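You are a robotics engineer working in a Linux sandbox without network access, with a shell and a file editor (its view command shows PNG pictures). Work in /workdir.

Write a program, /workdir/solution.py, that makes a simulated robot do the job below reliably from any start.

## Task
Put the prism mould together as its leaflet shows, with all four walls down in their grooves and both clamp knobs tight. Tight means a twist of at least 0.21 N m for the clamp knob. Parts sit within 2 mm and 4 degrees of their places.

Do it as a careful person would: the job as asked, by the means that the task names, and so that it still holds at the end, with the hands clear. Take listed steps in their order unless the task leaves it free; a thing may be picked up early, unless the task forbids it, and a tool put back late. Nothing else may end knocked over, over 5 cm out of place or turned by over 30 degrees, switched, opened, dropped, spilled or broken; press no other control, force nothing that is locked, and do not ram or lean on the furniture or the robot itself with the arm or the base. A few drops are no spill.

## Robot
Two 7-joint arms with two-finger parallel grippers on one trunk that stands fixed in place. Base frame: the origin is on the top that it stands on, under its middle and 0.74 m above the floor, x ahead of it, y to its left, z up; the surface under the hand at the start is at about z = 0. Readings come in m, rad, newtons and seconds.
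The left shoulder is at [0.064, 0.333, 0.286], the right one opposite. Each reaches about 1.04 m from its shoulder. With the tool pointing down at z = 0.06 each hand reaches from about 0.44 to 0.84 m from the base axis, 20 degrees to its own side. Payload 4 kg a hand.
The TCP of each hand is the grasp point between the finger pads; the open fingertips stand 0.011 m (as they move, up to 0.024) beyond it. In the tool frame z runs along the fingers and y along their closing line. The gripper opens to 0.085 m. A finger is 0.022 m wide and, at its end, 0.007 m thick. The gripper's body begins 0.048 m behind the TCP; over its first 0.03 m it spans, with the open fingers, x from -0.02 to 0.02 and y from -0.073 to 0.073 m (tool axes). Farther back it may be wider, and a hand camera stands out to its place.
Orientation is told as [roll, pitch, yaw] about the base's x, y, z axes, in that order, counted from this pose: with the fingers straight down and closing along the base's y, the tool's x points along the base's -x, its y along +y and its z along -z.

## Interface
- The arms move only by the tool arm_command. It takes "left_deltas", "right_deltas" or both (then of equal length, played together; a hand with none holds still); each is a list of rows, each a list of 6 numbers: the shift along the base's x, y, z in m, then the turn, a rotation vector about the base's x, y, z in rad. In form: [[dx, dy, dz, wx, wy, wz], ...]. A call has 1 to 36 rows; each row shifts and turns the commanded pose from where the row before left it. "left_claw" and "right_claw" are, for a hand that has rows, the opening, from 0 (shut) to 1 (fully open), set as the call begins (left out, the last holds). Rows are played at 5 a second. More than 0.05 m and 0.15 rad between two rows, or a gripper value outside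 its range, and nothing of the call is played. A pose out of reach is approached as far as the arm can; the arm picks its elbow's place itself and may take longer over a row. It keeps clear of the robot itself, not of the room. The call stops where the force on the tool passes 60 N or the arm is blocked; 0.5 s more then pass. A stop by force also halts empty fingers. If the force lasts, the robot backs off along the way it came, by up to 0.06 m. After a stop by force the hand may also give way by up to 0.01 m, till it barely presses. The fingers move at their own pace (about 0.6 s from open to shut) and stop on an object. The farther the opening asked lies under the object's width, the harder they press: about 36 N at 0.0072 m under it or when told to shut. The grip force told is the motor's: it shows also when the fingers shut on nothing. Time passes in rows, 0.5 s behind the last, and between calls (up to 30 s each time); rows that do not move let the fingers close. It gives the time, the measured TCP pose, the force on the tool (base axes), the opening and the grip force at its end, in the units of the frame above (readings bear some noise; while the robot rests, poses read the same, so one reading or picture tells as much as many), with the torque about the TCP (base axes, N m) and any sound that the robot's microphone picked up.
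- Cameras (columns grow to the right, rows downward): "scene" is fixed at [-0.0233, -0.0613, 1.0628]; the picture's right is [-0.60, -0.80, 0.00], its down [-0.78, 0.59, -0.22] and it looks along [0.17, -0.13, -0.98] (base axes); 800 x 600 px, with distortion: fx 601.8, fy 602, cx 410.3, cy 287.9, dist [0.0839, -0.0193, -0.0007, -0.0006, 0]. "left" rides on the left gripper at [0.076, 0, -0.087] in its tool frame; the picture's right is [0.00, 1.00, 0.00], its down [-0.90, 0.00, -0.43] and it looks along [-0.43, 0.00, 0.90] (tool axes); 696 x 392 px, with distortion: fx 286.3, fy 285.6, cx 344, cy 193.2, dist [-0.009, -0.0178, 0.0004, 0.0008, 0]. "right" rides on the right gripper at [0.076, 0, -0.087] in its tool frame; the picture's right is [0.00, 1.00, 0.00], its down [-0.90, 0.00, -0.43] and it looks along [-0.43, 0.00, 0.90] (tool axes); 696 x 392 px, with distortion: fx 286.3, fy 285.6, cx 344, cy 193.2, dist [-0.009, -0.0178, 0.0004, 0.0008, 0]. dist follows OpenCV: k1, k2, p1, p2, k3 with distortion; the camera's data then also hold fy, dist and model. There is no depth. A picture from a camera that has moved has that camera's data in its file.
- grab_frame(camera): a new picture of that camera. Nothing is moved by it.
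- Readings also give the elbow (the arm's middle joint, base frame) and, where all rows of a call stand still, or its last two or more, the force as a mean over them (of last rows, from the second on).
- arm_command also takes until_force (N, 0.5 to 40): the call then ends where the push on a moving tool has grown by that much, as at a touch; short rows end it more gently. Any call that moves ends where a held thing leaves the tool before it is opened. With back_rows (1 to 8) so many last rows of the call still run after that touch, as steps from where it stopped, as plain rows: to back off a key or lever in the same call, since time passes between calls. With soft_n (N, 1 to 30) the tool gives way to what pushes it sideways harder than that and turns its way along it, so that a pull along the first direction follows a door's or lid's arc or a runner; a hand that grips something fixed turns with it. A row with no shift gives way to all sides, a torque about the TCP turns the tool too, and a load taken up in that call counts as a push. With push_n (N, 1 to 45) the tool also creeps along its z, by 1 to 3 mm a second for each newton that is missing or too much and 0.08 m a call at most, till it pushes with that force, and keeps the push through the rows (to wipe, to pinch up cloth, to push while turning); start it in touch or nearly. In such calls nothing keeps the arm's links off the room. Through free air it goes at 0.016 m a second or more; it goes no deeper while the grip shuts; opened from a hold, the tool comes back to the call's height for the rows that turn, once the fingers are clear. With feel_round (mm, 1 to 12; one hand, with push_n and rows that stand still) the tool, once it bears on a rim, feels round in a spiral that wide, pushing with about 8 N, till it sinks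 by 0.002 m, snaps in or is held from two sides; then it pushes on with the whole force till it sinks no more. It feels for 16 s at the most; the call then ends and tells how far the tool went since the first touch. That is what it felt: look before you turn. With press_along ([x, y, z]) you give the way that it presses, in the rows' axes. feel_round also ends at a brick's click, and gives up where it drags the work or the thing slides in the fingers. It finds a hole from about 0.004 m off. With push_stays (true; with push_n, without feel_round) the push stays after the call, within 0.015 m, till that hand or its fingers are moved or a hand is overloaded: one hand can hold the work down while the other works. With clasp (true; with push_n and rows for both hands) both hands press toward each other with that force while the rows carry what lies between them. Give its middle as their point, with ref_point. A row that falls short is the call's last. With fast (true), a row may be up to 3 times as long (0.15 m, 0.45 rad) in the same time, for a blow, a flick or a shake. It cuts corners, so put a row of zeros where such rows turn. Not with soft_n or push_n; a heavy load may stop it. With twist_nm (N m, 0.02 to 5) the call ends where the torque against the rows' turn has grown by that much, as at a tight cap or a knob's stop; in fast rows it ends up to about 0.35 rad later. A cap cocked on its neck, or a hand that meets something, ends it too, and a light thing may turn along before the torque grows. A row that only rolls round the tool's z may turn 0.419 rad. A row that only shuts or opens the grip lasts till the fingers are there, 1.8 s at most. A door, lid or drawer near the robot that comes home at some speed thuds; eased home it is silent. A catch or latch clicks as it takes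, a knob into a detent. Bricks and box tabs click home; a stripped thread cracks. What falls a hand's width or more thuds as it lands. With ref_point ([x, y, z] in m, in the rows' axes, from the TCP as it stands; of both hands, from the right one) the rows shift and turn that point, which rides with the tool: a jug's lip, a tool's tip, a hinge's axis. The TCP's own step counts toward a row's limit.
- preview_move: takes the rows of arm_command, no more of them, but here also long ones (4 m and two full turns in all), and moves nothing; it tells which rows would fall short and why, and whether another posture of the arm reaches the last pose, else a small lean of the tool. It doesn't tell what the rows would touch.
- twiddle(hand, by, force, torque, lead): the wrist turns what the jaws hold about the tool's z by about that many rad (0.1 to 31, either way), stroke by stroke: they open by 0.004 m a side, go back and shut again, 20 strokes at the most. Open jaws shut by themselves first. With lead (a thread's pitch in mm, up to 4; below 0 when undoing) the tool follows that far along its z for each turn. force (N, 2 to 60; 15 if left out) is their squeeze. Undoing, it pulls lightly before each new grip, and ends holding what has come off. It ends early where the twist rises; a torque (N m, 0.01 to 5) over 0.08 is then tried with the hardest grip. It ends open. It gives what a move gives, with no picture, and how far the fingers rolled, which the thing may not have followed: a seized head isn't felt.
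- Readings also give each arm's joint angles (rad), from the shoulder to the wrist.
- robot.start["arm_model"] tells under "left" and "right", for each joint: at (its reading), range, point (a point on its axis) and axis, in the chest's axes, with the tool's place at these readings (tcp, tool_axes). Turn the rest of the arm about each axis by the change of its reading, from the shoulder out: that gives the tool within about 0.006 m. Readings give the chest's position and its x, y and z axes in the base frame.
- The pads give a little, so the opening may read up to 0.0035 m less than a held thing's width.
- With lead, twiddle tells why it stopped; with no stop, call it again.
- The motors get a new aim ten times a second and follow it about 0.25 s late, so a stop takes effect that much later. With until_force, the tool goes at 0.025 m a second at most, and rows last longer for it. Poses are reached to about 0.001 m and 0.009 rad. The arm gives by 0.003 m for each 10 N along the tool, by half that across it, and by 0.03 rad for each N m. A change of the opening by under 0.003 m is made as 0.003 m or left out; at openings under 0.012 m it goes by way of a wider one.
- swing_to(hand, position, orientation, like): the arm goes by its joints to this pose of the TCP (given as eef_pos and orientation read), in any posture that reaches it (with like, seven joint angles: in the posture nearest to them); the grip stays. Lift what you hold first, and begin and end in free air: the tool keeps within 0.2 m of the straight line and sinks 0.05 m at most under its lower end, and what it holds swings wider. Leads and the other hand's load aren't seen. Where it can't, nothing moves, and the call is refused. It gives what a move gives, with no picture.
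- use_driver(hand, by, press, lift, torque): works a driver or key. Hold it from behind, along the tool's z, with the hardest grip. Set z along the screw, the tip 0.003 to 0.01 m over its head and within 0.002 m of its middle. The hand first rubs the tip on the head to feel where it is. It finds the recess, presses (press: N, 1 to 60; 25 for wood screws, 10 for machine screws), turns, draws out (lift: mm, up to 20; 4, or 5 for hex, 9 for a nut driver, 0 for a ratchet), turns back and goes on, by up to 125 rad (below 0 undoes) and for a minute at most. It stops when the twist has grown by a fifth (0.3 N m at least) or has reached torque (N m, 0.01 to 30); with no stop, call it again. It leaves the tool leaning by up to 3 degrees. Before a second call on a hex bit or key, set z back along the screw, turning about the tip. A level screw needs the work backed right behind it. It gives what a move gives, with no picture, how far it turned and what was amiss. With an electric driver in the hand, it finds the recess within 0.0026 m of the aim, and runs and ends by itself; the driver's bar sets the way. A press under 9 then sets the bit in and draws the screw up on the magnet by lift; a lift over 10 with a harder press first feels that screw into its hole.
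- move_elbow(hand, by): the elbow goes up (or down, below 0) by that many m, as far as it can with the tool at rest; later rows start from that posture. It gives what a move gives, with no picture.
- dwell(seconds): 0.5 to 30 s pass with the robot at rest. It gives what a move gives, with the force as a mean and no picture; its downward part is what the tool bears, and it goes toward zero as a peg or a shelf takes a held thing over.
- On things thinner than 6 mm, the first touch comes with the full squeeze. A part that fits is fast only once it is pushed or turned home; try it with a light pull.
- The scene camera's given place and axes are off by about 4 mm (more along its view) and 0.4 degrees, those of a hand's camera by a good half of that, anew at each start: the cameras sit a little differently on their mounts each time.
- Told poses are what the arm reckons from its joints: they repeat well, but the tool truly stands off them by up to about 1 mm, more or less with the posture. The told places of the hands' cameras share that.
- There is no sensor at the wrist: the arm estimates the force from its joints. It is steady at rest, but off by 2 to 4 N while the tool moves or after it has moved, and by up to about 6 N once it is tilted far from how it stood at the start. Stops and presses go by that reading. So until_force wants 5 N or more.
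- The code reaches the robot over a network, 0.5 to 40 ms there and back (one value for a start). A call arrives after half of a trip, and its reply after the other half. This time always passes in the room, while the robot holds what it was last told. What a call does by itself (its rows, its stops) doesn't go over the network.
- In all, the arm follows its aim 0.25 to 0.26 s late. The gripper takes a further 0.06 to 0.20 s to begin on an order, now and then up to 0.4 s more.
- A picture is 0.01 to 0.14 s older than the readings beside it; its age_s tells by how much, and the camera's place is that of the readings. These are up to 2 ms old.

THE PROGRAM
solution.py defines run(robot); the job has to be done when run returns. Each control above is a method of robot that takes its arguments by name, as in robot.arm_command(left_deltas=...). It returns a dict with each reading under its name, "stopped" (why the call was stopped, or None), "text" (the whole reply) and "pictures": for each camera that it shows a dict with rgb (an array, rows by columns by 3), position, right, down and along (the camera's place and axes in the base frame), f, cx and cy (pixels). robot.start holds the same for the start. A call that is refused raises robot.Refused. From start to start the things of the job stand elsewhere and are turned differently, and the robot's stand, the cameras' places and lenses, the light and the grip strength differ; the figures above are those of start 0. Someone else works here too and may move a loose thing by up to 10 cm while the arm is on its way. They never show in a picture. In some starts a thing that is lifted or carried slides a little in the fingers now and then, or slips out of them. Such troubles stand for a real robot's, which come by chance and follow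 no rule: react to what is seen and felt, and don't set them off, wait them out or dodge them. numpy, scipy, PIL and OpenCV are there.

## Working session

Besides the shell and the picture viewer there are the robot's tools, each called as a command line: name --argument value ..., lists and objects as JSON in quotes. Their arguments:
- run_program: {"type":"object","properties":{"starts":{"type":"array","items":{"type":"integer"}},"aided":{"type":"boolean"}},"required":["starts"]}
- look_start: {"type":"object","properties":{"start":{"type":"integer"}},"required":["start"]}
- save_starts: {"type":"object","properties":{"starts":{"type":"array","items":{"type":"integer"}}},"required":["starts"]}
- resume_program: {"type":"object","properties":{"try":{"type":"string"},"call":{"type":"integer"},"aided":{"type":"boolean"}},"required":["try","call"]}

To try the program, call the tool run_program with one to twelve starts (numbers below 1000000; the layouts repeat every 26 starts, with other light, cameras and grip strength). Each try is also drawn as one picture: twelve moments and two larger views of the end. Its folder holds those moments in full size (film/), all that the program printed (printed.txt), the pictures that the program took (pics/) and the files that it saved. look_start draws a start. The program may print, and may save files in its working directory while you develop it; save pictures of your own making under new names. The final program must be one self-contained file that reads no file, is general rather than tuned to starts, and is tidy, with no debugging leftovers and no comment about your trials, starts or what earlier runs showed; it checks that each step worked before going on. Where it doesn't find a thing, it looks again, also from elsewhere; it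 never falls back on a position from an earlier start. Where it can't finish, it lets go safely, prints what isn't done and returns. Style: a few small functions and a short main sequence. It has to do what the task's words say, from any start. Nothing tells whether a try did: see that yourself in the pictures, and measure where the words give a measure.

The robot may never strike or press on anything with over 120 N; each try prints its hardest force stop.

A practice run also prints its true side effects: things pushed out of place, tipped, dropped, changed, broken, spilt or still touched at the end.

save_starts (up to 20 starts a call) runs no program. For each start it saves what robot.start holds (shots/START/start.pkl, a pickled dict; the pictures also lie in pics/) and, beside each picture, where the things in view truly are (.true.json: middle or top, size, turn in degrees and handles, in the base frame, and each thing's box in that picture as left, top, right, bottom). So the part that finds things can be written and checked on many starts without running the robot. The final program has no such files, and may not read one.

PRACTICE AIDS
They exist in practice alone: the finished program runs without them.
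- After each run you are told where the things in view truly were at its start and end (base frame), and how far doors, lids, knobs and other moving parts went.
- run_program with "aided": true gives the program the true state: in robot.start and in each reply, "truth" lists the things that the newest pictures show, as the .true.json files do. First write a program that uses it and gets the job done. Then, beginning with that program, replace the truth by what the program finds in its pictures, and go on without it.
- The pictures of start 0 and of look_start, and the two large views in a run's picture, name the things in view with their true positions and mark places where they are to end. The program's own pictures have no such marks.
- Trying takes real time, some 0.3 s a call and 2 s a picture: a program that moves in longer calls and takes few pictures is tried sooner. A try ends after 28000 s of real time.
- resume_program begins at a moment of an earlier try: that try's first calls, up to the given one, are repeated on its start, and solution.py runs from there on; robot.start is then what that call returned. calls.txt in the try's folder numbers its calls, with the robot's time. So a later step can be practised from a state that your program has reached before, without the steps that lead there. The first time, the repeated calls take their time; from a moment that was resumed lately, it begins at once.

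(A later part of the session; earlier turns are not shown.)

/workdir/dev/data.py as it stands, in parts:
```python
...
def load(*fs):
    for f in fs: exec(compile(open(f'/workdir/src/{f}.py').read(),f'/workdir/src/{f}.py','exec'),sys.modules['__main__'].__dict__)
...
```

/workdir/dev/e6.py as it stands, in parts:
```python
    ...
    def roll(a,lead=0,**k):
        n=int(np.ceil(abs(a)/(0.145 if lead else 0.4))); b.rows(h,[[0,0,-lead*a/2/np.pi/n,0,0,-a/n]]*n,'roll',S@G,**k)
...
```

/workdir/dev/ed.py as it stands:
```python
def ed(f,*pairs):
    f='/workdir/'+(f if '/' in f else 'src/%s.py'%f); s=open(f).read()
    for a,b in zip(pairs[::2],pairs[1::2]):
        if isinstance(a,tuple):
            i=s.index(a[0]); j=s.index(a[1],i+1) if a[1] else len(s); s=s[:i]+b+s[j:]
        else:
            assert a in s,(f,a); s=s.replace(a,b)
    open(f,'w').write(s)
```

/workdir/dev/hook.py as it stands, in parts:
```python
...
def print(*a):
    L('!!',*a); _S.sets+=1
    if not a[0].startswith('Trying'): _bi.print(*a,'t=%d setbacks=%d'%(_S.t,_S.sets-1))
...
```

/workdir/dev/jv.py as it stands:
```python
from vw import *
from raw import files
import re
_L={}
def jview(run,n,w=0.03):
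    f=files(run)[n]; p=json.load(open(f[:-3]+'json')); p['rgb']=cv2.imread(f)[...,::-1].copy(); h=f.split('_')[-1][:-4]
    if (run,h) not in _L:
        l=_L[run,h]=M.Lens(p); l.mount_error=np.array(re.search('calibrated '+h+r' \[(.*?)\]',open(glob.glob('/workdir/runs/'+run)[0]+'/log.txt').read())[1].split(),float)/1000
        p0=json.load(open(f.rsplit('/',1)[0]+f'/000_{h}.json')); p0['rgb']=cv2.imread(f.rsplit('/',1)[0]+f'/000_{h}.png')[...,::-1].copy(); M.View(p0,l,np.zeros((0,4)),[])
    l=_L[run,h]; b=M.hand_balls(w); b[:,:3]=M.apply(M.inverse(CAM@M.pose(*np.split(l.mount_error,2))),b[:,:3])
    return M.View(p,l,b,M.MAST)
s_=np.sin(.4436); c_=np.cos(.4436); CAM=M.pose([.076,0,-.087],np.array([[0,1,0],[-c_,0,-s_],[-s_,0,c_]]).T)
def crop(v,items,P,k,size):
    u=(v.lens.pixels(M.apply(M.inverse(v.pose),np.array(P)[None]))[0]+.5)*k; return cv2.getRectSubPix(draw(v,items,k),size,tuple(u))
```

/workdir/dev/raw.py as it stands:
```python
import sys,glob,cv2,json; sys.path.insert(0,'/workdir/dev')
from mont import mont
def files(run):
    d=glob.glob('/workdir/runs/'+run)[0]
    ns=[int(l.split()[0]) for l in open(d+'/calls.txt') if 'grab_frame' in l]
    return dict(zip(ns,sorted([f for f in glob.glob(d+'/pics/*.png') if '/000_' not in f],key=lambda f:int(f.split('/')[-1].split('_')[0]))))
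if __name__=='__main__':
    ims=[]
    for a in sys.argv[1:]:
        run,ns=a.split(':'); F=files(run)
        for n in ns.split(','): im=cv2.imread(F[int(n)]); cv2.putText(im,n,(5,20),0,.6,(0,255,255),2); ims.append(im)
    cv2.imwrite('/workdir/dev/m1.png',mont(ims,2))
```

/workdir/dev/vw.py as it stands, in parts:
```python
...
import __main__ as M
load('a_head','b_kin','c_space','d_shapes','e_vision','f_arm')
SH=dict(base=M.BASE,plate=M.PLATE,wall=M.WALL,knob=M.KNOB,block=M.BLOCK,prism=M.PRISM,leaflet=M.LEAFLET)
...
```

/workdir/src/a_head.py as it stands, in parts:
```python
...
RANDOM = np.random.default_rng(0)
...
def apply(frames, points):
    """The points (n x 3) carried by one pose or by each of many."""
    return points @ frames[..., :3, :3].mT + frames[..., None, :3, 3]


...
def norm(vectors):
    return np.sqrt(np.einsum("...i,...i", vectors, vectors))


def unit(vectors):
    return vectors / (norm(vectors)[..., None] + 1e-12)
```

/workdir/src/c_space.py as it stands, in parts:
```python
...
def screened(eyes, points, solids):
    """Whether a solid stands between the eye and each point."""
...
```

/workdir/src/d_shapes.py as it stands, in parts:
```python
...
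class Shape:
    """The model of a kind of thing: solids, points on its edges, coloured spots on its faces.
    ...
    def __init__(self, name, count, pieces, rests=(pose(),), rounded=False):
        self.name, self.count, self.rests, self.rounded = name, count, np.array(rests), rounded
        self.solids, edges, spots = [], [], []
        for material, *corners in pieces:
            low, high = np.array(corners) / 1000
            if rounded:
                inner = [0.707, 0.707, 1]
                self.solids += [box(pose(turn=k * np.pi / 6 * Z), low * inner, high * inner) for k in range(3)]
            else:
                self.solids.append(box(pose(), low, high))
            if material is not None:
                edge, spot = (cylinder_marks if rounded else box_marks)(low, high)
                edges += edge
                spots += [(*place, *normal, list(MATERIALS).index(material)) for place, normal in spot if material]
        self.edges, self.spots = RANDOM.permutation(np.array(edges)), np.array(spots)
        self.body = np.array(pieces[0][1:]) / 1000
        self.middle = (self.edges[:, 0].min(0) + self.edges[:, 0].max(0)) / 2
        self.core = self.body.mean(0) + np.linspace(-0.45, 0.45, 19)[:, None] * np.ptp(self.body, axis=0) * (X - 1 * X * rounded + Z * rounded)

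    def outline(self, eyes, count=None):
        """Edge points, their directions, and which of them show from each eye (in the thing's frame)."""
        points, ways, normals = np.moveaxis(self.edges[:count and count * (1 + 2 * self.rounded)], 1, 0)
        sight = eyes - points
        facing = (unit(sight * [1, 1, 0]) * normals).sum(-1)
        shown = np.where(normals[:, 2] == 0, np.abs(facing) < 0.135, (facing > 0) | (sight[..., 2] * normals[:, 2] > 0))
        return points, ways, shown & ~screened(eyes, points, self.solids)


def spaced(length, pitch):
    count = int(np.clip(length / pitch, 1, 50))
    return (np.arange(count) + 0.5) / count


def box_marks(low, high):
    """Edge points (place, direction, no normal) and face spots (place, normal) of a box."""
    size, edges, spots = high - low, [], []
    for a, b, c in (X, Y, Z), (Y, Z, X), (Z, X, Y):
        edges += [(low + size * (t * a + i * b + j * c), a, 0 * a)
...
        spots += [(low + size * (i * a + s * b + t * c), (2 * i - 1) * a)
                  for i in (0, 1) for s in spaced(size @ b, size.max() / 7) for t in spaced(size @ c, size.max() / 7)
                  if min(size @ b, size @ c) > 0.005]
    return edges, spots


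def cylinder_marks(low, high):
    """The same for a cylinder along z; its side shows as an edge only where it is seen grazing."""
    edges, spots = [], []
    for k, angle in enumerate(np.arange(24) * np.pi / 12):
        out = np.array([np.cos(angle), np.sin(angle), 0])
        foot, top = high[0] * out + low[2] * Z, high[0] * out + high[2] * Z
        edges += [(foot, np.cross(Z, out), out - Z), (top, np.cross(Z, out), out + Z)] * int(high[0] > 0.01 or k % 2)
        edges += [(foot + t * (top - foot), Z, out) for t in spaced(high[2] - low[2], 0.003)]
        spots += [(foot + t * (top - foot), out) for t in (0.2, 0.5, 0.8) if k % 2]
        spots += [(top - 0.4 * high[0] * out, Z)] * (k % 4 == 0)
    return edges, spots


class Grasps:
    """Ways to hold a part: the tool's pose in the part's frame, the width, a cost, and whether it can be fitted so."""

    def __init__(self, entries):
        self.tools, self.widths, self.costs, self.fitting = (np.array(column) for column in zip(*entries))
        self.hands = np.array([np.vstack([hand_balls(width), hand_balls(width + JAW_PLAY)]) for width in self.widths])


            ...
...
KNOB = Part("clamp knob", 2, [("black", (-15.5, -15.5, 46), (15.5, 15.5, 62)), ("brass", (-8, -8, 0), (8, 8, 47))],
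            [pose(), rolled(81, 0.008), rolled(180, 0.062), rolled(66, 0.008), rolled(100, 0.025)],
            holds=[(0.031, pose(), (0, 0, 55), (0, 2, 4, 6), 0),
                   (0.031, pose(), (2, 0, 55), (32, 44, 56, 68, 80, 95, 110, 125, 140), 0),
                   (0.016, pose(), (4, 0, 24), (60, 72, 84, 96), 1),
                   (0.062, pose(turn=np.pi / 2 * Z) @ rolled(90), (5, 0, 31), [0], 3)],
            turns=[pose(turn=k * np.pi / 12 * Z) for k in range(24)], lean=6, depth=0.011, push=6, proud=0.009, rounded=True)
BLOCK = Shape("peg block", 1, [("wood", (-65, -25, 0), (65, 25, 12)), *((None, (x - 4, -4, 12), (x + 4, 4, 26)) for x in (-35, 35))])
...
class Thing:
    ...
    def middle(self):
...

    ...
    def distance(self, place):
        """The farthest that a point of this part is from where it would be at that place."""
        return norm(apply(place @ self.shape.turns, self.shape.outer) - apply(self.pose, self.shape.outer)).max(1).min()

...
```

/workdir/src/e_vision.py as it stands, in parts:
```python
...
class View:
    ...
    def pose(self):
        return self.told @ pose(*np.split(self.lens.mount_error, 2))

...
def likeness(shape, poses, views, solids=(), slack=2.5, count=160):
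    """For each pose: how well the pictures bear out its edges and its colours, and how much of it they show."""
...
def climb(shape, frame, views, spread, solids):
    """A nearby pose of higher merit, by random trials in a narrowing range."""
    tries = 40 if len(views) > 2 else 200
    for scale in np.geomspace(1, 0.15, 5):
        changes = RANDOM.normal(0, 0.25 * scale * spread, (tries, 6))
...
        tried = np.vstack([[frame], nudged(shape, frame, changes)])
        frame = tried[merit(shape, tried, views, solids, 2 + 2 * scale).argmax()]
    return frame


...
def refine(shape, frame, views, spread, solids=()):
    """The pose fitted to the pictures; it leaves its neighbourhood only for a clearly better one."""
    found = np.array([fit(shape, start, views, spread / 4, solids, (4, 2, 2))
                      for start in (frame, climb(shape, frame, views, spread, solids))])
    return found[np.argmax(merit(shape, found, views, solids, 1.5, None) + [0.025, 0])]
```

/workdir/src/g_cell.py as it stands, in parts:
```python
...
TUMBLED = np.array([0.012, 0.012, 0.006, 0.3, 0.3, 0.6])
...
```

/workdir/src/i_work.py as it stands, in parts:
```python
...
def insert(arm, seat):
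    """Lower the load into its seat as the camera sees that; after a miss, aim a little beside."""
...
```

View /workdir/dev/m1.png

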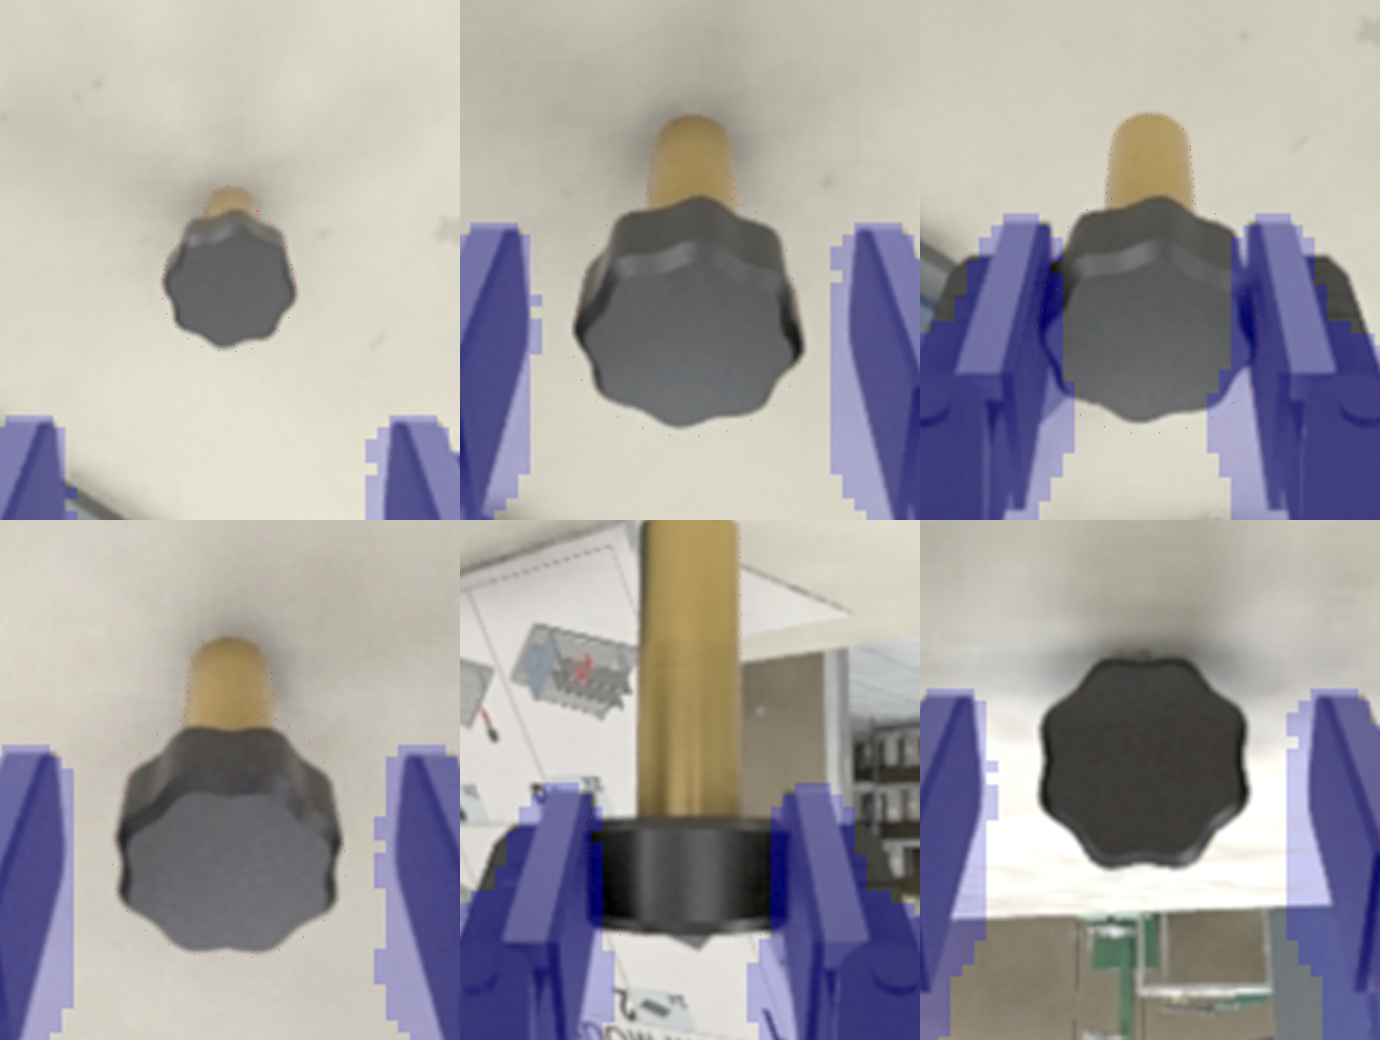

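```bash
cd /workdir && python3 - <<'P'
import sys; sys.path.insert(0,'dev')
from ed import ed
ed('d_shapes',('    def outline(','def spaced'),'''    def outline(self, eyes, count=None):
        """Edge points, their directions, and which of them show from each eye (in the thing's frame)."""
        points, ways, left, right = np.moveaxis(self.edges[:count and count * (1 + 4 * self.rounded)], 1, 0)
        left, right = (eyes.reshape(-1, 3) @ normals.T - (points * normals).sum(1) for normals in (left, right))
        shown = (left * right <= 0).reshape(np.broadcast_shapes(eyes.shape, points.shape)[:-1])
        shown[shown] = ~screened(*(part[shown] for part in np.broadcast_arrays(eyes, points)), self.solids)
        return points, ways, shown


''',"(place, direction, no normal)","(place, direction, no normals)","a, 0 * a)","a, 0 * a, 0 * a)",
('def cylinder_marks','class Grasps'),'''def cylinder_marks(low, high, lobes=0.0, chamfer=1e-4):
    """The same for a cylinder along z with eight lobes; an edge shows where just one of its two facets does."""
    angles = np.linspace(0, 2 * np.pi, 48 if lobes else 24, endpoint=False)
    out = np.c_[np.cos(angles), np.sin(angles), 0 * angles]
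    rim = out * (high[0] - lobes * np.cos(8 * angles))[:, None]
    rings = np.array([ring + height * Z for ring, height in zip(
        (0 * rim, rim - chamfer * out, rim, rim, rim - chamfer * out, 0 * rim),
        (low[2], low[2], low[2] + chamfer, high[2] - chamfer, high[2], high[2]))])
    around, along = np.roll(rings, -1, 1) - rings, np.diff(rings, axis=0)
    normals = unit(np.cross(around[1:] + around[:-1], along))
    edges, spots = [], []
    for k in range(len(angles)):
        edges += [(rings[i, k] + around[i, k] / 2, unit(around[i, k]), normals[i - 1, k], normals[i, k]) for i in range(1, 5)]
        edges += [(rings[2, k] + t * along[2, k], Z, normals[2, k - 1], normals[2, k]) for t in spaced(along[2, k, 2], 0.0025)]
        spots += [(rings[i, k] + t * along[i, k] + lobes * normals[i, k], normals[i, k])
                  for i, t in ((2, 0.2), (2, 0.5), (2, 0.8), (4, 0.5)) if k % (len(angles) // 12) == 0]
    return edges, spots


''',
'''        for material, *corners in pieces:
            low, high = np.array(corners) / 1000
''','''        for material, *sizes in pieces:
            low, high, *profile = (np.divide(size, 1000) for size in sizes)
''',"box_marks)(low, high)","box_marks)(low, high, *profile)","pieces[0][1:])","pieces[0][1:3])","inner = [0.707, 0.707, 1]","inner = [0.64, 0.64, 1]",
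('        self.core =','\n\n    def outline'),'''        self.core = (np.linspace(0.05, 1.95, 19)[:, None] * self.middle if rounded
                     else self.body.mean(0) + np.linspace(-0.9, 0.9, 19)[:, None] * self.body[1] * X)''',
'("black", (-15.5, -15.5, 46), (15.5, 15.5, 62))','("black", (-15.1, -15.1, 46), (15.1, 15.1, 62), 0.9, 1.5)',
"k * np.pi / 12 * Z) for k in range(24)","k * np.pi / 4 * Z) for k in range(8)",
'''                   (0.031, pose(), (2, 0, 55), (32, 44, 56, 68, 80, 95, 110, 125, 140), 0),
''','''                   *((0.031, pose(turn=lean * Z), (2, 0, 55), (32, 44, 56, 68, 80, 95, 110, 125, 140), 8 * abs(lean))
                     for lean in (0, -0.25, 0.25)),
''',
'''        return norm(apply(place @ self.shape.turns, self.shape.outer) - apply(self.pose, self.shape.outer)).max(1).min()''',
'''        points = self.shape.core if self.shape.rounded else self.shape.outer
        return norm(apply(place @ self.shape.turns, points) - apply(self.pose, points)).max(1).min()''')
ed('e_vision','''        changes[::2, :3] += RANDOM.normal(0, 0.012 * scale, (tries // 2, 1)) * frame[:3, 0] * [1, 1, 0] * (not shape.rounded)
''','''        loose = np.r_[0 * Z, 0.4 * frame[:3, 2]] if shape.rounded else np.r_[spread[0] * frame[:2, 0], 0, 0 * Z]
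        changes[::2] += RANDOM.normal(0, scale, (tries // 2, 1)) * loose
''')
P
cd dev; cat > t17.py <<'P'
from jv import *
load('g_cell')
C=[('018_start20',288,.05,pose([.34,.02,0])),('018_start20',292,.05,pose([.34,.02,0])),('018_start20',297,.031,pose([.34,.02,.092])),('018_start23',339,.05,pose([.337,-.802,0])),('018_start23',343,.05,pose([.337,-.802,0])),('018_start23',348,.03,pose([.337,-.802,.092])),('018_start20',278,.031,pose([.34,.02,.087]))]
V=[jview(*c[:3]) for c in C]
for R,a,ch,r in[(15.1,.9,1.5,8),(15,1,1.5,8),(14.9,1.1,1.5,8),(15,1,2,8),(15,1,1,8),(15,1,1.5,7.8)]:
  K=Shape('k',2,[("black",(-R,-R,46),(R,R,62),a,ch),("brass",(-r,-r,0),(r,r,47))],rounded=True); o=[]
  for v,(run,n,w,T) in zip(V,C):
    F=refine(K,T,[v],TUMBLED); o.append([*(apply(F,K.middle[None])-apply(T,K.middle[None]))[0]*1000,np.degrees(np.arccos(F[2,2])),likeness(K,F[None],[v],(),1.5,None)[0][0]])
  print(R,a,ch,r); print(np.round(o,2).T)
P
python3 t17.py
```

```text
15.1 0.9 1.5 8
[[ 0.08  0.12 -0.2   0.4   0.57  0.24 -1.16]
 [ 0.32  0.08  0.13  0.14  0.2   0.59  0.61]
 [ 0.1  -0.11 -0.29  0.42  0.43  0.86  0.04]
 [ 0.18  0.33  0.19  0.12  0.35  0.45  0.75]
 [ 0.72  0.71  0.66  0.71  0.71  0.62  0.67]]
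15 1 1.5 8
[[-0.04  0.01 -0.38  0.26  0.61  0.19 -1.2 ]
 [ 0.43  0.23  0.34  0.05  0.21  0.56  0.65]
 [ 0.47  0.25  0.2   0.88  0.43  0.86  0.06]
 [ 0.14  0.32  0.13  0.04  0.35  0.48  0.84]
 [ 0.71  0.7   0.65  0.7   0.7   0.6   0.67]]
14.9 1.1 1.5 8
[[-0.05 -0.15 -0.51  0.27  0.36 -0.4  -1.26]
 [ 0.51  0.46  0.39  0.09  0.01  0.17  0.7 ]
 [ 0.79  0.74  0.39  0.93  0.93  2.    0.07]
 [ 0.15  0.44  0.15  0.15  0.23  0.78  0.94]
 [ 0.7   0.69  0.67  0.69  0.69  0.57  0.66]]
15 1 2 8
[[-0.08 -0.11 -0.46  0.2   0.29 -0.28 -1.44]
 [ 0.53  0.41  0.45  0.   -0.03  0.23  0.83]
 [ 0.65  0.84  0.62  1.04  1.27  1.92  0.13]
 [ 0.08  0.34  0.13  0.07  0.24  0.58  1.25]
 [ 0.71  0.69  0.66  0.71  0.71  0.61  0.67]]
15 1 1 8
[[ 0.03  0.14  0.14  0.34  0.78  1.38 -0.99]
 [ 0.36  0.04 -0.32  0.12  0.31  1.26  0.48]
 [ 0.23 -0.38 -1.33  0.54 -0.17 -1.35 -0.01]
 [ 0.13  0.28  0.39  0.06  0.31  0.78  0.49]
 [ 0.7   0.68  0.67  0.69  0.66  0.64  0.66]]
15 1 1.5 7.8
[[-0.13 -0.13 -0.29  0.16  0.41  0.24 -1.52]
 [ 0.48  0.41  0.23 -0.    0.05  0.58  0.75]
 [ 0.47  0.41 -0.2   0.9   0.64  0.64  0.04]
 [ 0.38  0.42  0.43  0.29  0.37  0.45  0.82]
 [ 0.7   0.7   0.7   0.71  0.7   0.66  0.67]]
```

```bash
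cd /workdir && ls && wc -l src/*.py && cat src/a_head.py src/b_kin.py src/c_space.py src/d_shapes.py
```

```text
dev
pics
runs
shots
solution.py
src
start0
   56 src/a_head.py
   71 src/b_kin.py
  106 src/c_space.py
  169 src/d_shapes.py
  244 src/e_vision.py
  140 src/f_arm.py
  228 src/g_cell.py
   75 src/h_plan.py
  219 src/i_work.py
 1308 total
"""Assemble the prism mould: both end plates, the four walls, then the two clamp knobs."""
import contextlib
import copy
import functools
import itertools

import cv2
import numpy as np
from scipy.sparse.csgraph import dijkstra
from scipy.spatial.distance import cdist
from scipy.spatial.transform import Rotation

HANDS = ("left", "right")
X, Y, Z = np.eye(3)
DOWN = np.diag([-1.0, 1.0, -1.0])
OPEN, JAW_PLAY = 0.085, 0.02
RANDOM = np.random.default_rng(0)


# ---------------------------------------------------------------- rigid motions

def pose(shift=(0, 0, 0), turn=(0, 0, 0)):
    """A 4 x 4 pose from a shift and a rotation vector or matrix."""
    result = np.eye(4)
    result[:3, :3] = turn if np.ndim(turn) == 2 else cv2.Rodrigues(np.array(turn, float))[0]
    result[:3, 3] = shift
    return result


def inverse(frame):
    return pose(-frame[:3, :3].T @ frame[:3, 3], frame[:3, :3].T)


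def apply(frames, points):
    """The points (n x 3) carried by one pose or by each of many."""
    return points @ frames[..., :3, :3].mT + frames[..., None, :3, 3]


def difference(start, end):
    """The shift and the rotation vector, in base axes, that lead from one pose to another."""
    turn = Rotation.from_matrix(end[..., :3, :3] @ np.swapaxes(start[..., :3, :3], -1, -2))
    return np.concatenate([end[..., :3, 3] - start[..., :3, 3], turn.as_rotvec()], -1)


def moved(frame, shift, turn=(0, 0, 0)):
    """The pose shifted, and turned about its own origin, in base axes."""
    return pose(frame[:3, 3] + shift, pose(turn=turn)[:3, :3] @ frame[:3, :3])


def norm(vectors):
    return np.sqrt(np.einsum("...i,...i", vectors, vectors))


def unit(vectors):
    return vectors / (norm(vectors)[..., None] + 1e-12)


# ---------------------------------------------------------------- kinematics

class Chain:
    """Kinematics of one arm, for many postures at a time."""

    def __init__(self, model, chest):
        points = np.array(model["point"] + [model["tcp"]]) + chest
        axes, tool = unit(np.array(model["axis"])), np.array(model["tool_axes"]).T
        for i, angle in enumerate(model["at"]):
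            back = pose(turn=-angle * axes[i])[:3, :3]
            points[i + 1:] = (points[i + 1:] - points[i]) @ back.T + points[i]
            axes[i + 1:], tool = axes[i + 1:] @ back.T, back @ tool
        self.points, self.axes, self.tool = points, axes.round(), tool.round()
        self.low, self.high = np.array(model["range"]).T

    def forward(self, postures):
        """Joint places (with the TCP last), joint axes and tool poses."""
        postures = np.atleast_2d(postures)
        turn = np.tile(np.eye(3), (len(postures), 1, 1))
        places, axes = [np.tile(self.points[0], (len(postures), 1))], []
        for axis, link, angle in zip(self.axes, np.diff(self.points, axis=0), postures.T[..., None, None]):
            cross = np.cross(np.eye(3), axis)
            turn = turn @ (np.eye(3) + np.sin(angle) * cross + (1 - np.cos(angle)) * (cross @ cross))
            axes.append(turn @ axis)
            places.append(places[-1] + turn @ link)
        tools = np.tile(np.eye(4), (len(postures), 1, 1))
        tools[:, :3, :3], tools[:, :3, 3] = turn @ self.tool, places[-1]
        return np.stack(places, 1), np.stack(axes, 1), tools

    def margin(self, postures):
        """How far each posture is from a joint's end or a stretched elbow."""
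        room = np.minimum(postures - self.low, self.high - postures)
        return np.minimum(room.min(-1), 0.4 * postures[..., 3] - 0.06)

    def follow(self, postures, tools, rounds=5):
        """The nearest postures that give these tool poses, and whether they do."""
        for _ in range(rounds):
            places, axes, now = self.forward(postures)
            error = difference(now, tools)
            rates = np.concatenate([np.cross(axes, places[:, 7:] - places[:, :7]), axes], 2)
            step = rates @ np.linalg.solve(rates.mT @ rates + 2e-5 * np.eye(6), error[..., None])
            postures = np.clip(postures + np.clip(step[..., 0], -0.4, 0.4), self.low, self.high)
        return postures, np.abs(error).max(1) < 5e-4

    def solve(self, tools, swivels=np.linspace(-1.6, 1.6, 9)):
        """All postures for these tool poses over the elbow's swivel, with the index of their pose."""
        tools = np.reshape(tools, (-1, 4, 4))
        upper, fore, hand = np.diff(self.points[[1, 3, 5, 7], 2])
        span = tools[:, :3, 3] - hand * tools[:, :3, 2] - [*self.points[0, :2], self.points[1, 2]]
        bend = np.arccos(np.clip((norm(span) ** 2 - upper ** 2 - fore ** 2) / (2 * upper * fore), -1, 1))
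        index = np.repeat(np.flatnonzero((bend > 0.1) & (bend < self.high[3] + 0.02)), len(swivels))
        if not len(index):
            return np.zeros((0, 7)), index
        way, bend = unit(span[index]), bend[index]
        lean = np.arccos(way[:, 2]) - np.arctan2(fore * np.sin(bend), upper + fore * np.cos(bend))
        shoulder = (Rotation.from_rotvec(way * (np.resize(swivels, len(index))[:, None] + 1e-3))
                    * Rotation.from_euler("ZY", np.c_[np.arctan2(way[:, 1], way[:, 0]), lean]))
        elbow = shoulder * Rotation.from_rotvec(bend[:, None] * Y)
        wrist = elbow.inv() * Rotation.from_matrix(tools[index, :3, :3] @ self.tool.T)
        first, last = ([angles, angles * [1, -1, 1] + [np.pi, 0, np.pi]]
                       for angles in (shoulder.as_euler("ZYZ"), wrist.as_euler("ZYZ")))
        postures = np.concatenate([np.c_[a, bend, b] for a in first for b in last]) * self.axes.sum(1)
        postures, index = (postures + np.pi) % (2 * np.pi) - np.pi, np.tile(index, 4)
        near = self.margin(postures) > -0.03
        if not near.any():
            return postures[near], index[near]
        postures, exact = self.follow(postures[near], tools[index[near]], 4)
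        good = exact & (self.margin(postures) > 0.015)
        return postures[good], index[near][good]



# ---------------------------------------------------------------- free space

def box(frame, low, high, radius=0.0):
    """A solid: a box grown by a radius, as rows of [axes, offset, half size, radius]."""
    low, high = np.array(low, float), np.array(high, float)
    return np.c_[inverse(frame @ pose((low + high) / 2))[:3], (high - low) / 2, [radius] * 3]


def rod(start, end, radius):
    span = np.subtract(end, start) + 1e-6
    return box(pose(start, unit(unit(span) + Z) * np.pi), 0 * Z, norm(span) * Z, radius)


def gaps(points, radii, solids, floor=-1.0):
    """The least gap between each set of balls and the solids or a level floor."""
    solids, gap = np.array(solids, np.float32), points[..., 2] - floor
    flat = points.reshape(-1, 3).astype(np.float32).T
    for solid in solids:
        outside = np.maximum(np.abs(solid[:, :3] @ flat + solid[:, 3:4]) - solid[:, 4:5], 0)
        gap = np.minimum(gap, (norm(outside.T) - solid[0, 5]).reshape(gap.shape))
    return (gap - radii).min(-1)


def screened(eyes, points, solids):
    """Whether a solid stands between the eye and each point."""
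    eyes, points = np.broadcast_arrays(eyes, points)
    shape, hit = points.shape[:-1], np.zeros(points.size // 3, bool)
    sight, points = (np.ascontiguousarray(part.reshape(-1, 3).T, np.float32) for part in (eyes - points, points))
    for solid in np.array(solids, np.float32):
        rate = 1 / (solid[:, :3] @ sight + 1e-12)
        middle, half = -rate * (solid[:, :3] @ points + solid[:, 3:4]), np.abs(rate) * (solid[:, 4:5] + solid[:, 5:] - 1e-4)
        hit |= np.maximum((middle - half).max(0), 0) < np.minimum((middle + half).min(0), 1)
    return hit.reshape(shape)


MAST = [rod((0, 0, -0.05), (0, 0, 0.03), 0.054), rod((0, 0, 0.03), (0, 0, 0.085), 0.04),
        box(pose(), (-0.08, -0.028, 0.088), (0.073, 0.028, 0.122)),
        box(pose(), (-0.105, -0.025, 0.099), (-0.055, 0.025, 0.111), 0.012),
        rod((0, 0, 0.11), (-0.165, 0, 0.8), 0.022), rod((-0.15, -0.05, 0.87), (-0.15, 0.05, 0.87), 0.1)]


JOINT_REACH = np.array([0.8, 0.8, 0.5, 0.5, 0.3, 0.3, 0.1])


def fingertip(opening):
    """How far the fingertips stand beyond the TCP."""
    return 0.024 - 0.013 * (max(opening, 0) / OPEN) ** 2.4


def hand_balls(opening):
    """Balls (x, y, z, radius) in the tool frame that cover the fingers, the gripper and its camera."""
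    tip, jaw = fingertip(opening), opening / 2
    side = [(x, jaw + 0.0035, tip - back, 0.004) for x in (-0.0075, 0, 0.0075) for back in (0.0035, 0.011, 0.019)]
    side += [(0, jaw + 0.006, tip - 0.031, 0.011), (0, jaw + 0.013, tip - 0.047, 0.016),
             (0, jaw + 0.017, tip - 0.06, 0.017), (0, jaw / 2 + 0.035, -0.056, 0.019), (0, 0.054, -0.077, 0.021),
             (0, jaw / 2 + 0.012, -0.058, 0.02), (0.083, 0.012, -0.103, 0.028), (0.055, 0.024, -0.155, 0.028)]
    middle = [(0, 0, -0.09, 0.042), (0, 0, -0.12, 0.046), (0, 0, -0.155, 0.046), (0, 0, -0.19, 0.044),
              (0, 0, -0.23, 0.044), (0, 0, -0.27, 0.054), (-0.042, 0, -0.098, 0.025), (0.05, 0, -0.12, 0.026)]
    return np.vstack([side, np.multiply(side, [1, -1, 1, 1]), middle])


def swept(balls):
    """Balls that cover the room which these take up in a full roll of the wrist."""
    rings = np.unique(np.c_[norm(balls[:, :2]), 0 * balls[:, 1], balls[:, 2:]].round(4), axis=0)
    return np.vstack([rings @ pose(turn=k * np.pi / 8 * Z) for k in range(16)])


def link_balls(chain, postures):
    """Centres and radii of balls along the upper arm and the forearm."""
    shoulder, elbow, wrist = np.moveaxis(chain.forward(postures)[0][:, [1, 3, 5]], 1, 0)
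    centres = np.concatenate([np.linspace(shoulder, elbow, 8, axis=1)[:, 3:], np.linspace(elbow, wrist, 7, axis=1)[:, 1:]], 1)
    return centres, np.array([0.056, 0.056, 0.06, 0.068, 0.075, 0.066, 0.056, 0.05, 0.048, 0.054, 0.06])


def route(chain, start, goal, clearance):
    """Postures that lead from start to goal in short free swings (a lazy random road map), or None."""
    ends = np.array([start, goal])
    at_ends = clearance(ends) - 0.002

    def free(postures):
        return clearance(postures) >= np.minimum((at_ends + 0.03 * cdist(postures, ends)).min(1), 0.02)

    def steps(a, b, size):
        return np.linspace(a, b, int(np.abs(b - a) @ JOINT_REACH / size) + 2)[1:]

    for count, spread in ((60, 0.2), (100, 0.35), (200, 0.6), (400, 1.0)):
        share = np.clip(RANDOM.uniform(-0.2, 1.2, (count, 1)) + RANDOM.normal(0, spread / 2, (count, 7)), 0, 1)
        nodes = start + share * (goal - start)
        nodes[:, 1:4] += RANDOM.uniform(0, min(2 * spread, 1), (count, 1)) * ([0, 0, 1.3] - nodes[:, 1:4])
        nodes += RANDOM.normal([0, -0.5, 0, 0, 0, 0, 0], 1, (count, 7)) * RANDOM.uniform(0, spread, (count, 1))
        nodes = np.vstack([ends, nodes[free(nodes) & (chain.margin(nodes) > 0.05)]])
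        cost = cdist(nodes, nodes, "minkowski", p=3) + 0.1
        for _ in range(count):
            before, way = dijkstra(cost, indices=1, return_predecessors=True)[1], [0]
            while before[way[-1]] >= 0:
                way.append(before[way[-1]])
            legs = list(itertools.pairwise(way))
            barred = next((leg for leg in legs if not free(steps(*nodes[list(leg)], 0.025)).all()), None)
            if legs and not barred:
                return np.vstack([steps(*nodes[list(leg)], 1.6) for leg in legs])
            if not legs:
                break
            cost[barred] = cost[barred[::-1]] = np.inf
    return None


# ---------------------------------------------------------------- the things on the table

# Ranges of log brightness and of log yellowness, both counted from those of the table.
MATERIALS = {"table": (-0.35, 0.3, -0.035, 0.045), "steel": (-0.6, 0.6, -0.18, -0.07), "iron": (-0.9, -0.1, -0.19, -0.08),
             "blue": (-2, 0.5, -1, -0.19), "paper": (-0.25, 0.7, -0.14, -0.01), "mortar": (-0.25, 0.4, -0.1, -0.035),
             "print": (-1.2, 0.6, -0.17, -0.02), "wood": (-0.8, 0.2, 0.13, 0.4), "brass": (-2, 0.6, 0.14, 2), "black": (-3, -0.6, -0.2, 0.1)}


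class Shape:
    """The model of a kind of thing: solids, points on its edges, coloured spots on its faces.

    Pieces are (material, low corner, high corner) in mm; round pieces are cylinders along z.
    `rests` are the poses in which the thing can lie on a level top.
    """

    def __init__(self, name, count, pieces, rests=(pose(),), rounded=False):
        self.name, self.count, self.rests, self.rounded = name, count, np.array(rests), rounded
        self.solids, edges, spots = [], [], []
        for material, *sizes in pieces:
            low, high, *profile = (np.divide(size, 1000) for size in sizes)
            if rounded:
                inner = [0.64, 0.64, 1]
                self.solids += [box(pose(turn=k * np.pi / 6 * Z), low * inner, high * inner) for k in range(3)]
            else:
                self.solids.append(box(pose(), low, high))
            if material is not None:
                edge, spot = (cylinder_marks if rounded else box_marks)(low, high, *profile)
                edges += edge
                spots += [(*place, *normal, list(MATERIALS).index(material)) for place, normal in spot if material]
        self.edges, self.spots = RANDOM.permutation(np.array(edges)), np.array(spots)
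        self.body = np.array(pieces[0][1:3]) / 1000
        self.middle = (self.edges[:, 0].min(0) + self.edges[:, 0].max(0)) / 2
        self.core = (np.linspace(0.05, 1.95, 19)[:, None] * self.middle if rounded
                     else self.body.mean(0) + np.linspace(-0.9, 0.9, 19)[:, None] * self.body[1] * X)

    def outline(self, eyes, count=None):
        """Edge points, their directions, and which of them show from each eye (in the thing's frame)."""
        points, ways, left, right = np.moveaxis(self.edges[:count and count * (1 + 4 * self.rounded)], 1, 0)
        left, right = (eyes.reshape(-1, 3) @ normals.T - (points * normals).sum(1) for normals in (left, right))
        shown = (left * right <= 0).reshape(np.broadcast_shapes(eyes.shape, points.shape)[:-1])
        shown[shown] = ~screened(*(part[shown] for part in np.broadcast_arrays(eyes, points)), self.solids)
        return points, ways, shown


def spaced(length, pitch):
    count = int(np.clip(length / pitch, 1, 50))
    return (np.arange(count) + 0.5) / count


def box_marks(low, high):
    """Edge points (place, direction, no normals) and face spots (place, normal) of a box."""
    size, edges, spots = high - low, [], []
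    for a, b, c in (X, Y, Z), (Y, Z, X), (Z, X, Y):
        edges += [(low + size * (t * a + i * b + j * c), a, 0 * a, 0 * a)
                  for t in spaced(np.sqrt(size @ a), 0.011) for i in (0, 1) for j in (0, 1) if size @ a > 0.002]
        spots += [(low + size * (i * a + s * b + t * c), (2 * i - 1) * a)
                  for i in (0, 1) for s in spaced(size @ b, size.max() / 7) for t in spaced(size @ c, size.max() / 7)
                  if min(size @ b, size @ c) > 0.005]
    return edges, spots


def cylinder_marks(low, high, lobes=0.0, chamfer=1e-4):
    """The same for a cylinder along z with eight lobes; an edge shows where just one of its two facets does."""
    angles = np.linspace(0, 2 * np.pi, 48 if lobes else 24, endpoint=False)
    out = np.c_[np.cos(angles), np.sin(angles), 0 * angles]
    rim = out * (high[0] - lobes * np.cos(8 * angles))[:, None]
    rings = np.array([ring + height * Z for ring, height in zip(
        (0 * rim, rim - chamfer * out, rim, rim, rim - chamfer * out, 0 * rim),
        (low[2], low[2], low[2] + chamfer, high[2] - chamfer, high[2], high[2]))])
    around, along = np.roll(rings, -1, 1) - rings, np.diff(rings, axis=0)
    normals = unit(np.cross(around[1:] + around[:-1], along))
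    edges, spots = [], []
    for k in range(len(angles)):
        edges += [(rings[i, k] + around[i, k] / 2, unit(around[i, k]), normals[i - 1, k], normals[i, k]) for i in range(1, 5)]
        edges += [(rings[2, k] + t * along[2, k], Z, normals[2, k - 1], normals[2, k]) for t in spaced(along[2, k, 2], 0.0025)]
        spots += [(rings[i, k] + t * along[i, k] + lobes * normals[i, k], normals[i, k])
                  for i, t in ((2, 0.2), (2, 0.5), (2, 0.8), (4, 0.5)) if k % (len(angles) // 12) == 0]
    return edges, spots


class Grasps:
    """Ways to hold a part: the tool's pose in the part's frame, the width, a cost, and whether it can be fitted so."""

    def __init__(self, entries):
        self.tools, self.widths, self.costs, self.fitting = (np.array(column) for column in zip(*entries))
        self.hands = np.array([np.vstack([hand_balls(width), hand_balls(width + JAW_PLAY)]) for width in self.widths])


class Part(Shape):
    """A shape that is handled, with the turns that leave it the same and the depth over which it goes home.

    A hold is (width, attitude, place between the pads in mm, tilts about the closing line, cost).
    The first is the one to fit it with, up to a tilt of `lean`.
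    """

    def __init__(self, *shape, holds, turns, lean, depth, push, proud, rounded=False):
        super().__init__(*shape, rounded)
        self.turns = pose(self.middle) @ np.array(turns) @ pose(-self.middle)
        self.depth, self.push, self.proud = depth, push, proud
        self.outer = np.vstack([self.edges[:50, 0], *([] if rounded else itertools.product(*self.body.T))])
        entries = []
        for number, (width, attitude, place, tilts, cost) in enumerate(holds):
            for tilt, offset, flip in itertools.product(tilts, [0] if rounded else [3, -20, 20, -40, 40], (0, np.pi)):
                tool = pose(np.divide(place, 1000)) @ attitude @ pose(turn=flip * Z) @ pose(-offset / 1000 * X)
                tool = tool @ pose(turn=np.radians(tilt if rounded and not flip else -tilt) * Y) @ pose(0.013 * Z, DOWN)
                if gaps(apply(tool, hand_balls(width + 0.008)[:, :3]), hand_balls(0)[:, 3], self.solids) > 0:
                    fitting = number == 0 and abs(tilt) <= lean and abs(offset) <= 20
                    entries.append((tool, width, cost + (offset / 12) ** 2 + 4 * fitting * abs(tilt - tilts[0]) / lean, fitting))
        self.grasps = Grasps(entries)


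def rolled(degrees, height=0.0):
    return pose(height * Z, np.radians(degrees) * X)


TILTS = (12, 0, -12, -25, 25, -38, 38, -50, 50)
BASE = Shape("base", 1, [("iron", (-130, -100, 0), (130, 100, 10)), ("paper", (-45, -98, 5), (45, -86, 10.3)),
                         *((None, (x - r, y - r, 10), (x + r, y + r, top))
                           for x in (-105, 105) for y, r, top in ((0, 4, 27), (-33, 3, 20), (33, 3, 20)))])
PLATE = Part("end plate", 2, [("blue", (-88, -22, 0), (88, -14, 40)), ("blue", (-45, -14, 0), (45, 14, 6)),
                              *(("", (max(x - 19.5, -88), -25, 0), (min(x + 19.5, 88), -21.7, 39.8)) for x in range(-100, 101, 50))],
             [pose(), rolled(90, 0.025), rolled(-129.5, 0.0146), rolled(180, 0.04)],
             holds=[(0.011, pose(), (0, -19.5, 30), TILTS, 0), (0.04, rolled(90), (0, -23, 20), TILTS, 1),
                    (0.04, rolled(-90), (0, -12, 20), TILTS[:3], 1), (0.006, rolled(-90), (0, 3, 3), TILTS, 1),
                    (0.039, rolled(180), (0, -5.5, 3), TILTS, 1)],
             turns=[pose()], lean=38, depth=0.017, push=14, proud=0.003)
WALL = Part("wall", 4, [("steel", (-82.5, -5, 0), (82.5, 5, 40))], [pose(), rolled(90, 0.005)],
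            holds=[(0.01, pose(), (0, 0, 27), TILTS, 0), (0.04, rolled(90), (0, -7, 20), [0], 1)],
            turns=[pose(turn=np.pi * axis) for axis in (0 * Z, Z, X, Y)], lean=38, depth=0.04, push=12, proud=0.003)
KNOB = Part("clamp knob", 2, [("black", (-15.1, -15.1, 46), (15.1, 15.1, 62), 0.9, 1.5), ("brass", (-8, -8, 0), (8, 8, 47))],
            [pose(), rolled(81, 0.008), rolled(180, 0.062), rolled(66, 0.008), rolled(100, 0.025)],
            holds=[(0.031, pose(), (0, 0, 55), (0, 2, 4, 6), 0),
                   *((0.031, pose(turn=lean * Z), (2, 0, 55), (32, 44, 56, 68, 80, 95, 110, 125, 140), 8 * abs(lean))
                     for lean in (0, -0.25, 0.25)),
                   (0.016, pose(), (4, 0, 24), (60, 72, 84, 96), 1),
                   (0.062, pose(turn=np.pi / 2 * Z) @ rolled(90), (5, 0, 31), [0], 3)],
            turns=[pose(turn=k * np.pi / 4 * Z) for k in range(8)], lean=6, depth=0.011, push=6, proud=0.009, rounded=True)
BLOCK = Shape("peg block", 1, [("wood", (-65, -25, 0), (65, 25, 12)), *((None, (x - 4, -4, 12), (x + 4, 4, 26)) for x in (-35, 35))])
PRISM = Shape("mortar prism", 3, [("mortar", (-80, -20, 0), (80, 20, 40))])
LEAFLET = Shape("leaflet", 1, [("print", (-210, 0, -3), (210, 297, 0)), (None, (-150, 60, -130), (150, 200, -3))], [rolled(62, 0.003)])
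SHAPES = LEAFLET, BASE, PLATE, WALL, KNOB, BLOCK, PRISM


class Thing:
    """One thing, where it was last seen."""

    def __init__(self, shape, place):
        self.shape, self.pose = shape, place
        self.score, self.failures, self.fitted = 0.0, 0, False

    @property
    def middle(self):
        return apply(self.pose, self.shape.middle[None])[0]

    @property
    def tumbled(self):
        """Whether it is not known to lie flat on the table."""
        return not np.isclose(self.shape.rests[:2, None, 2], (self.pose @ self.shape.turns)[:, 2], atol=0.002).all(-1).any()

    def distance(self, place):
        """The farthest that a point of this part is from where it would be at that place."""
        points = self.shape.core if self.shape.rounded else self.shape.outer
        return norm(apply(place @ self.shape.turns, points) - apply(self.pose, points)).max(1).min()

    @property
    def solids(self):
        return [np.c_[solid[:, :4] @ inverse(self.pose), solid[:, 4:]] for solid in self.shape.solids]
```

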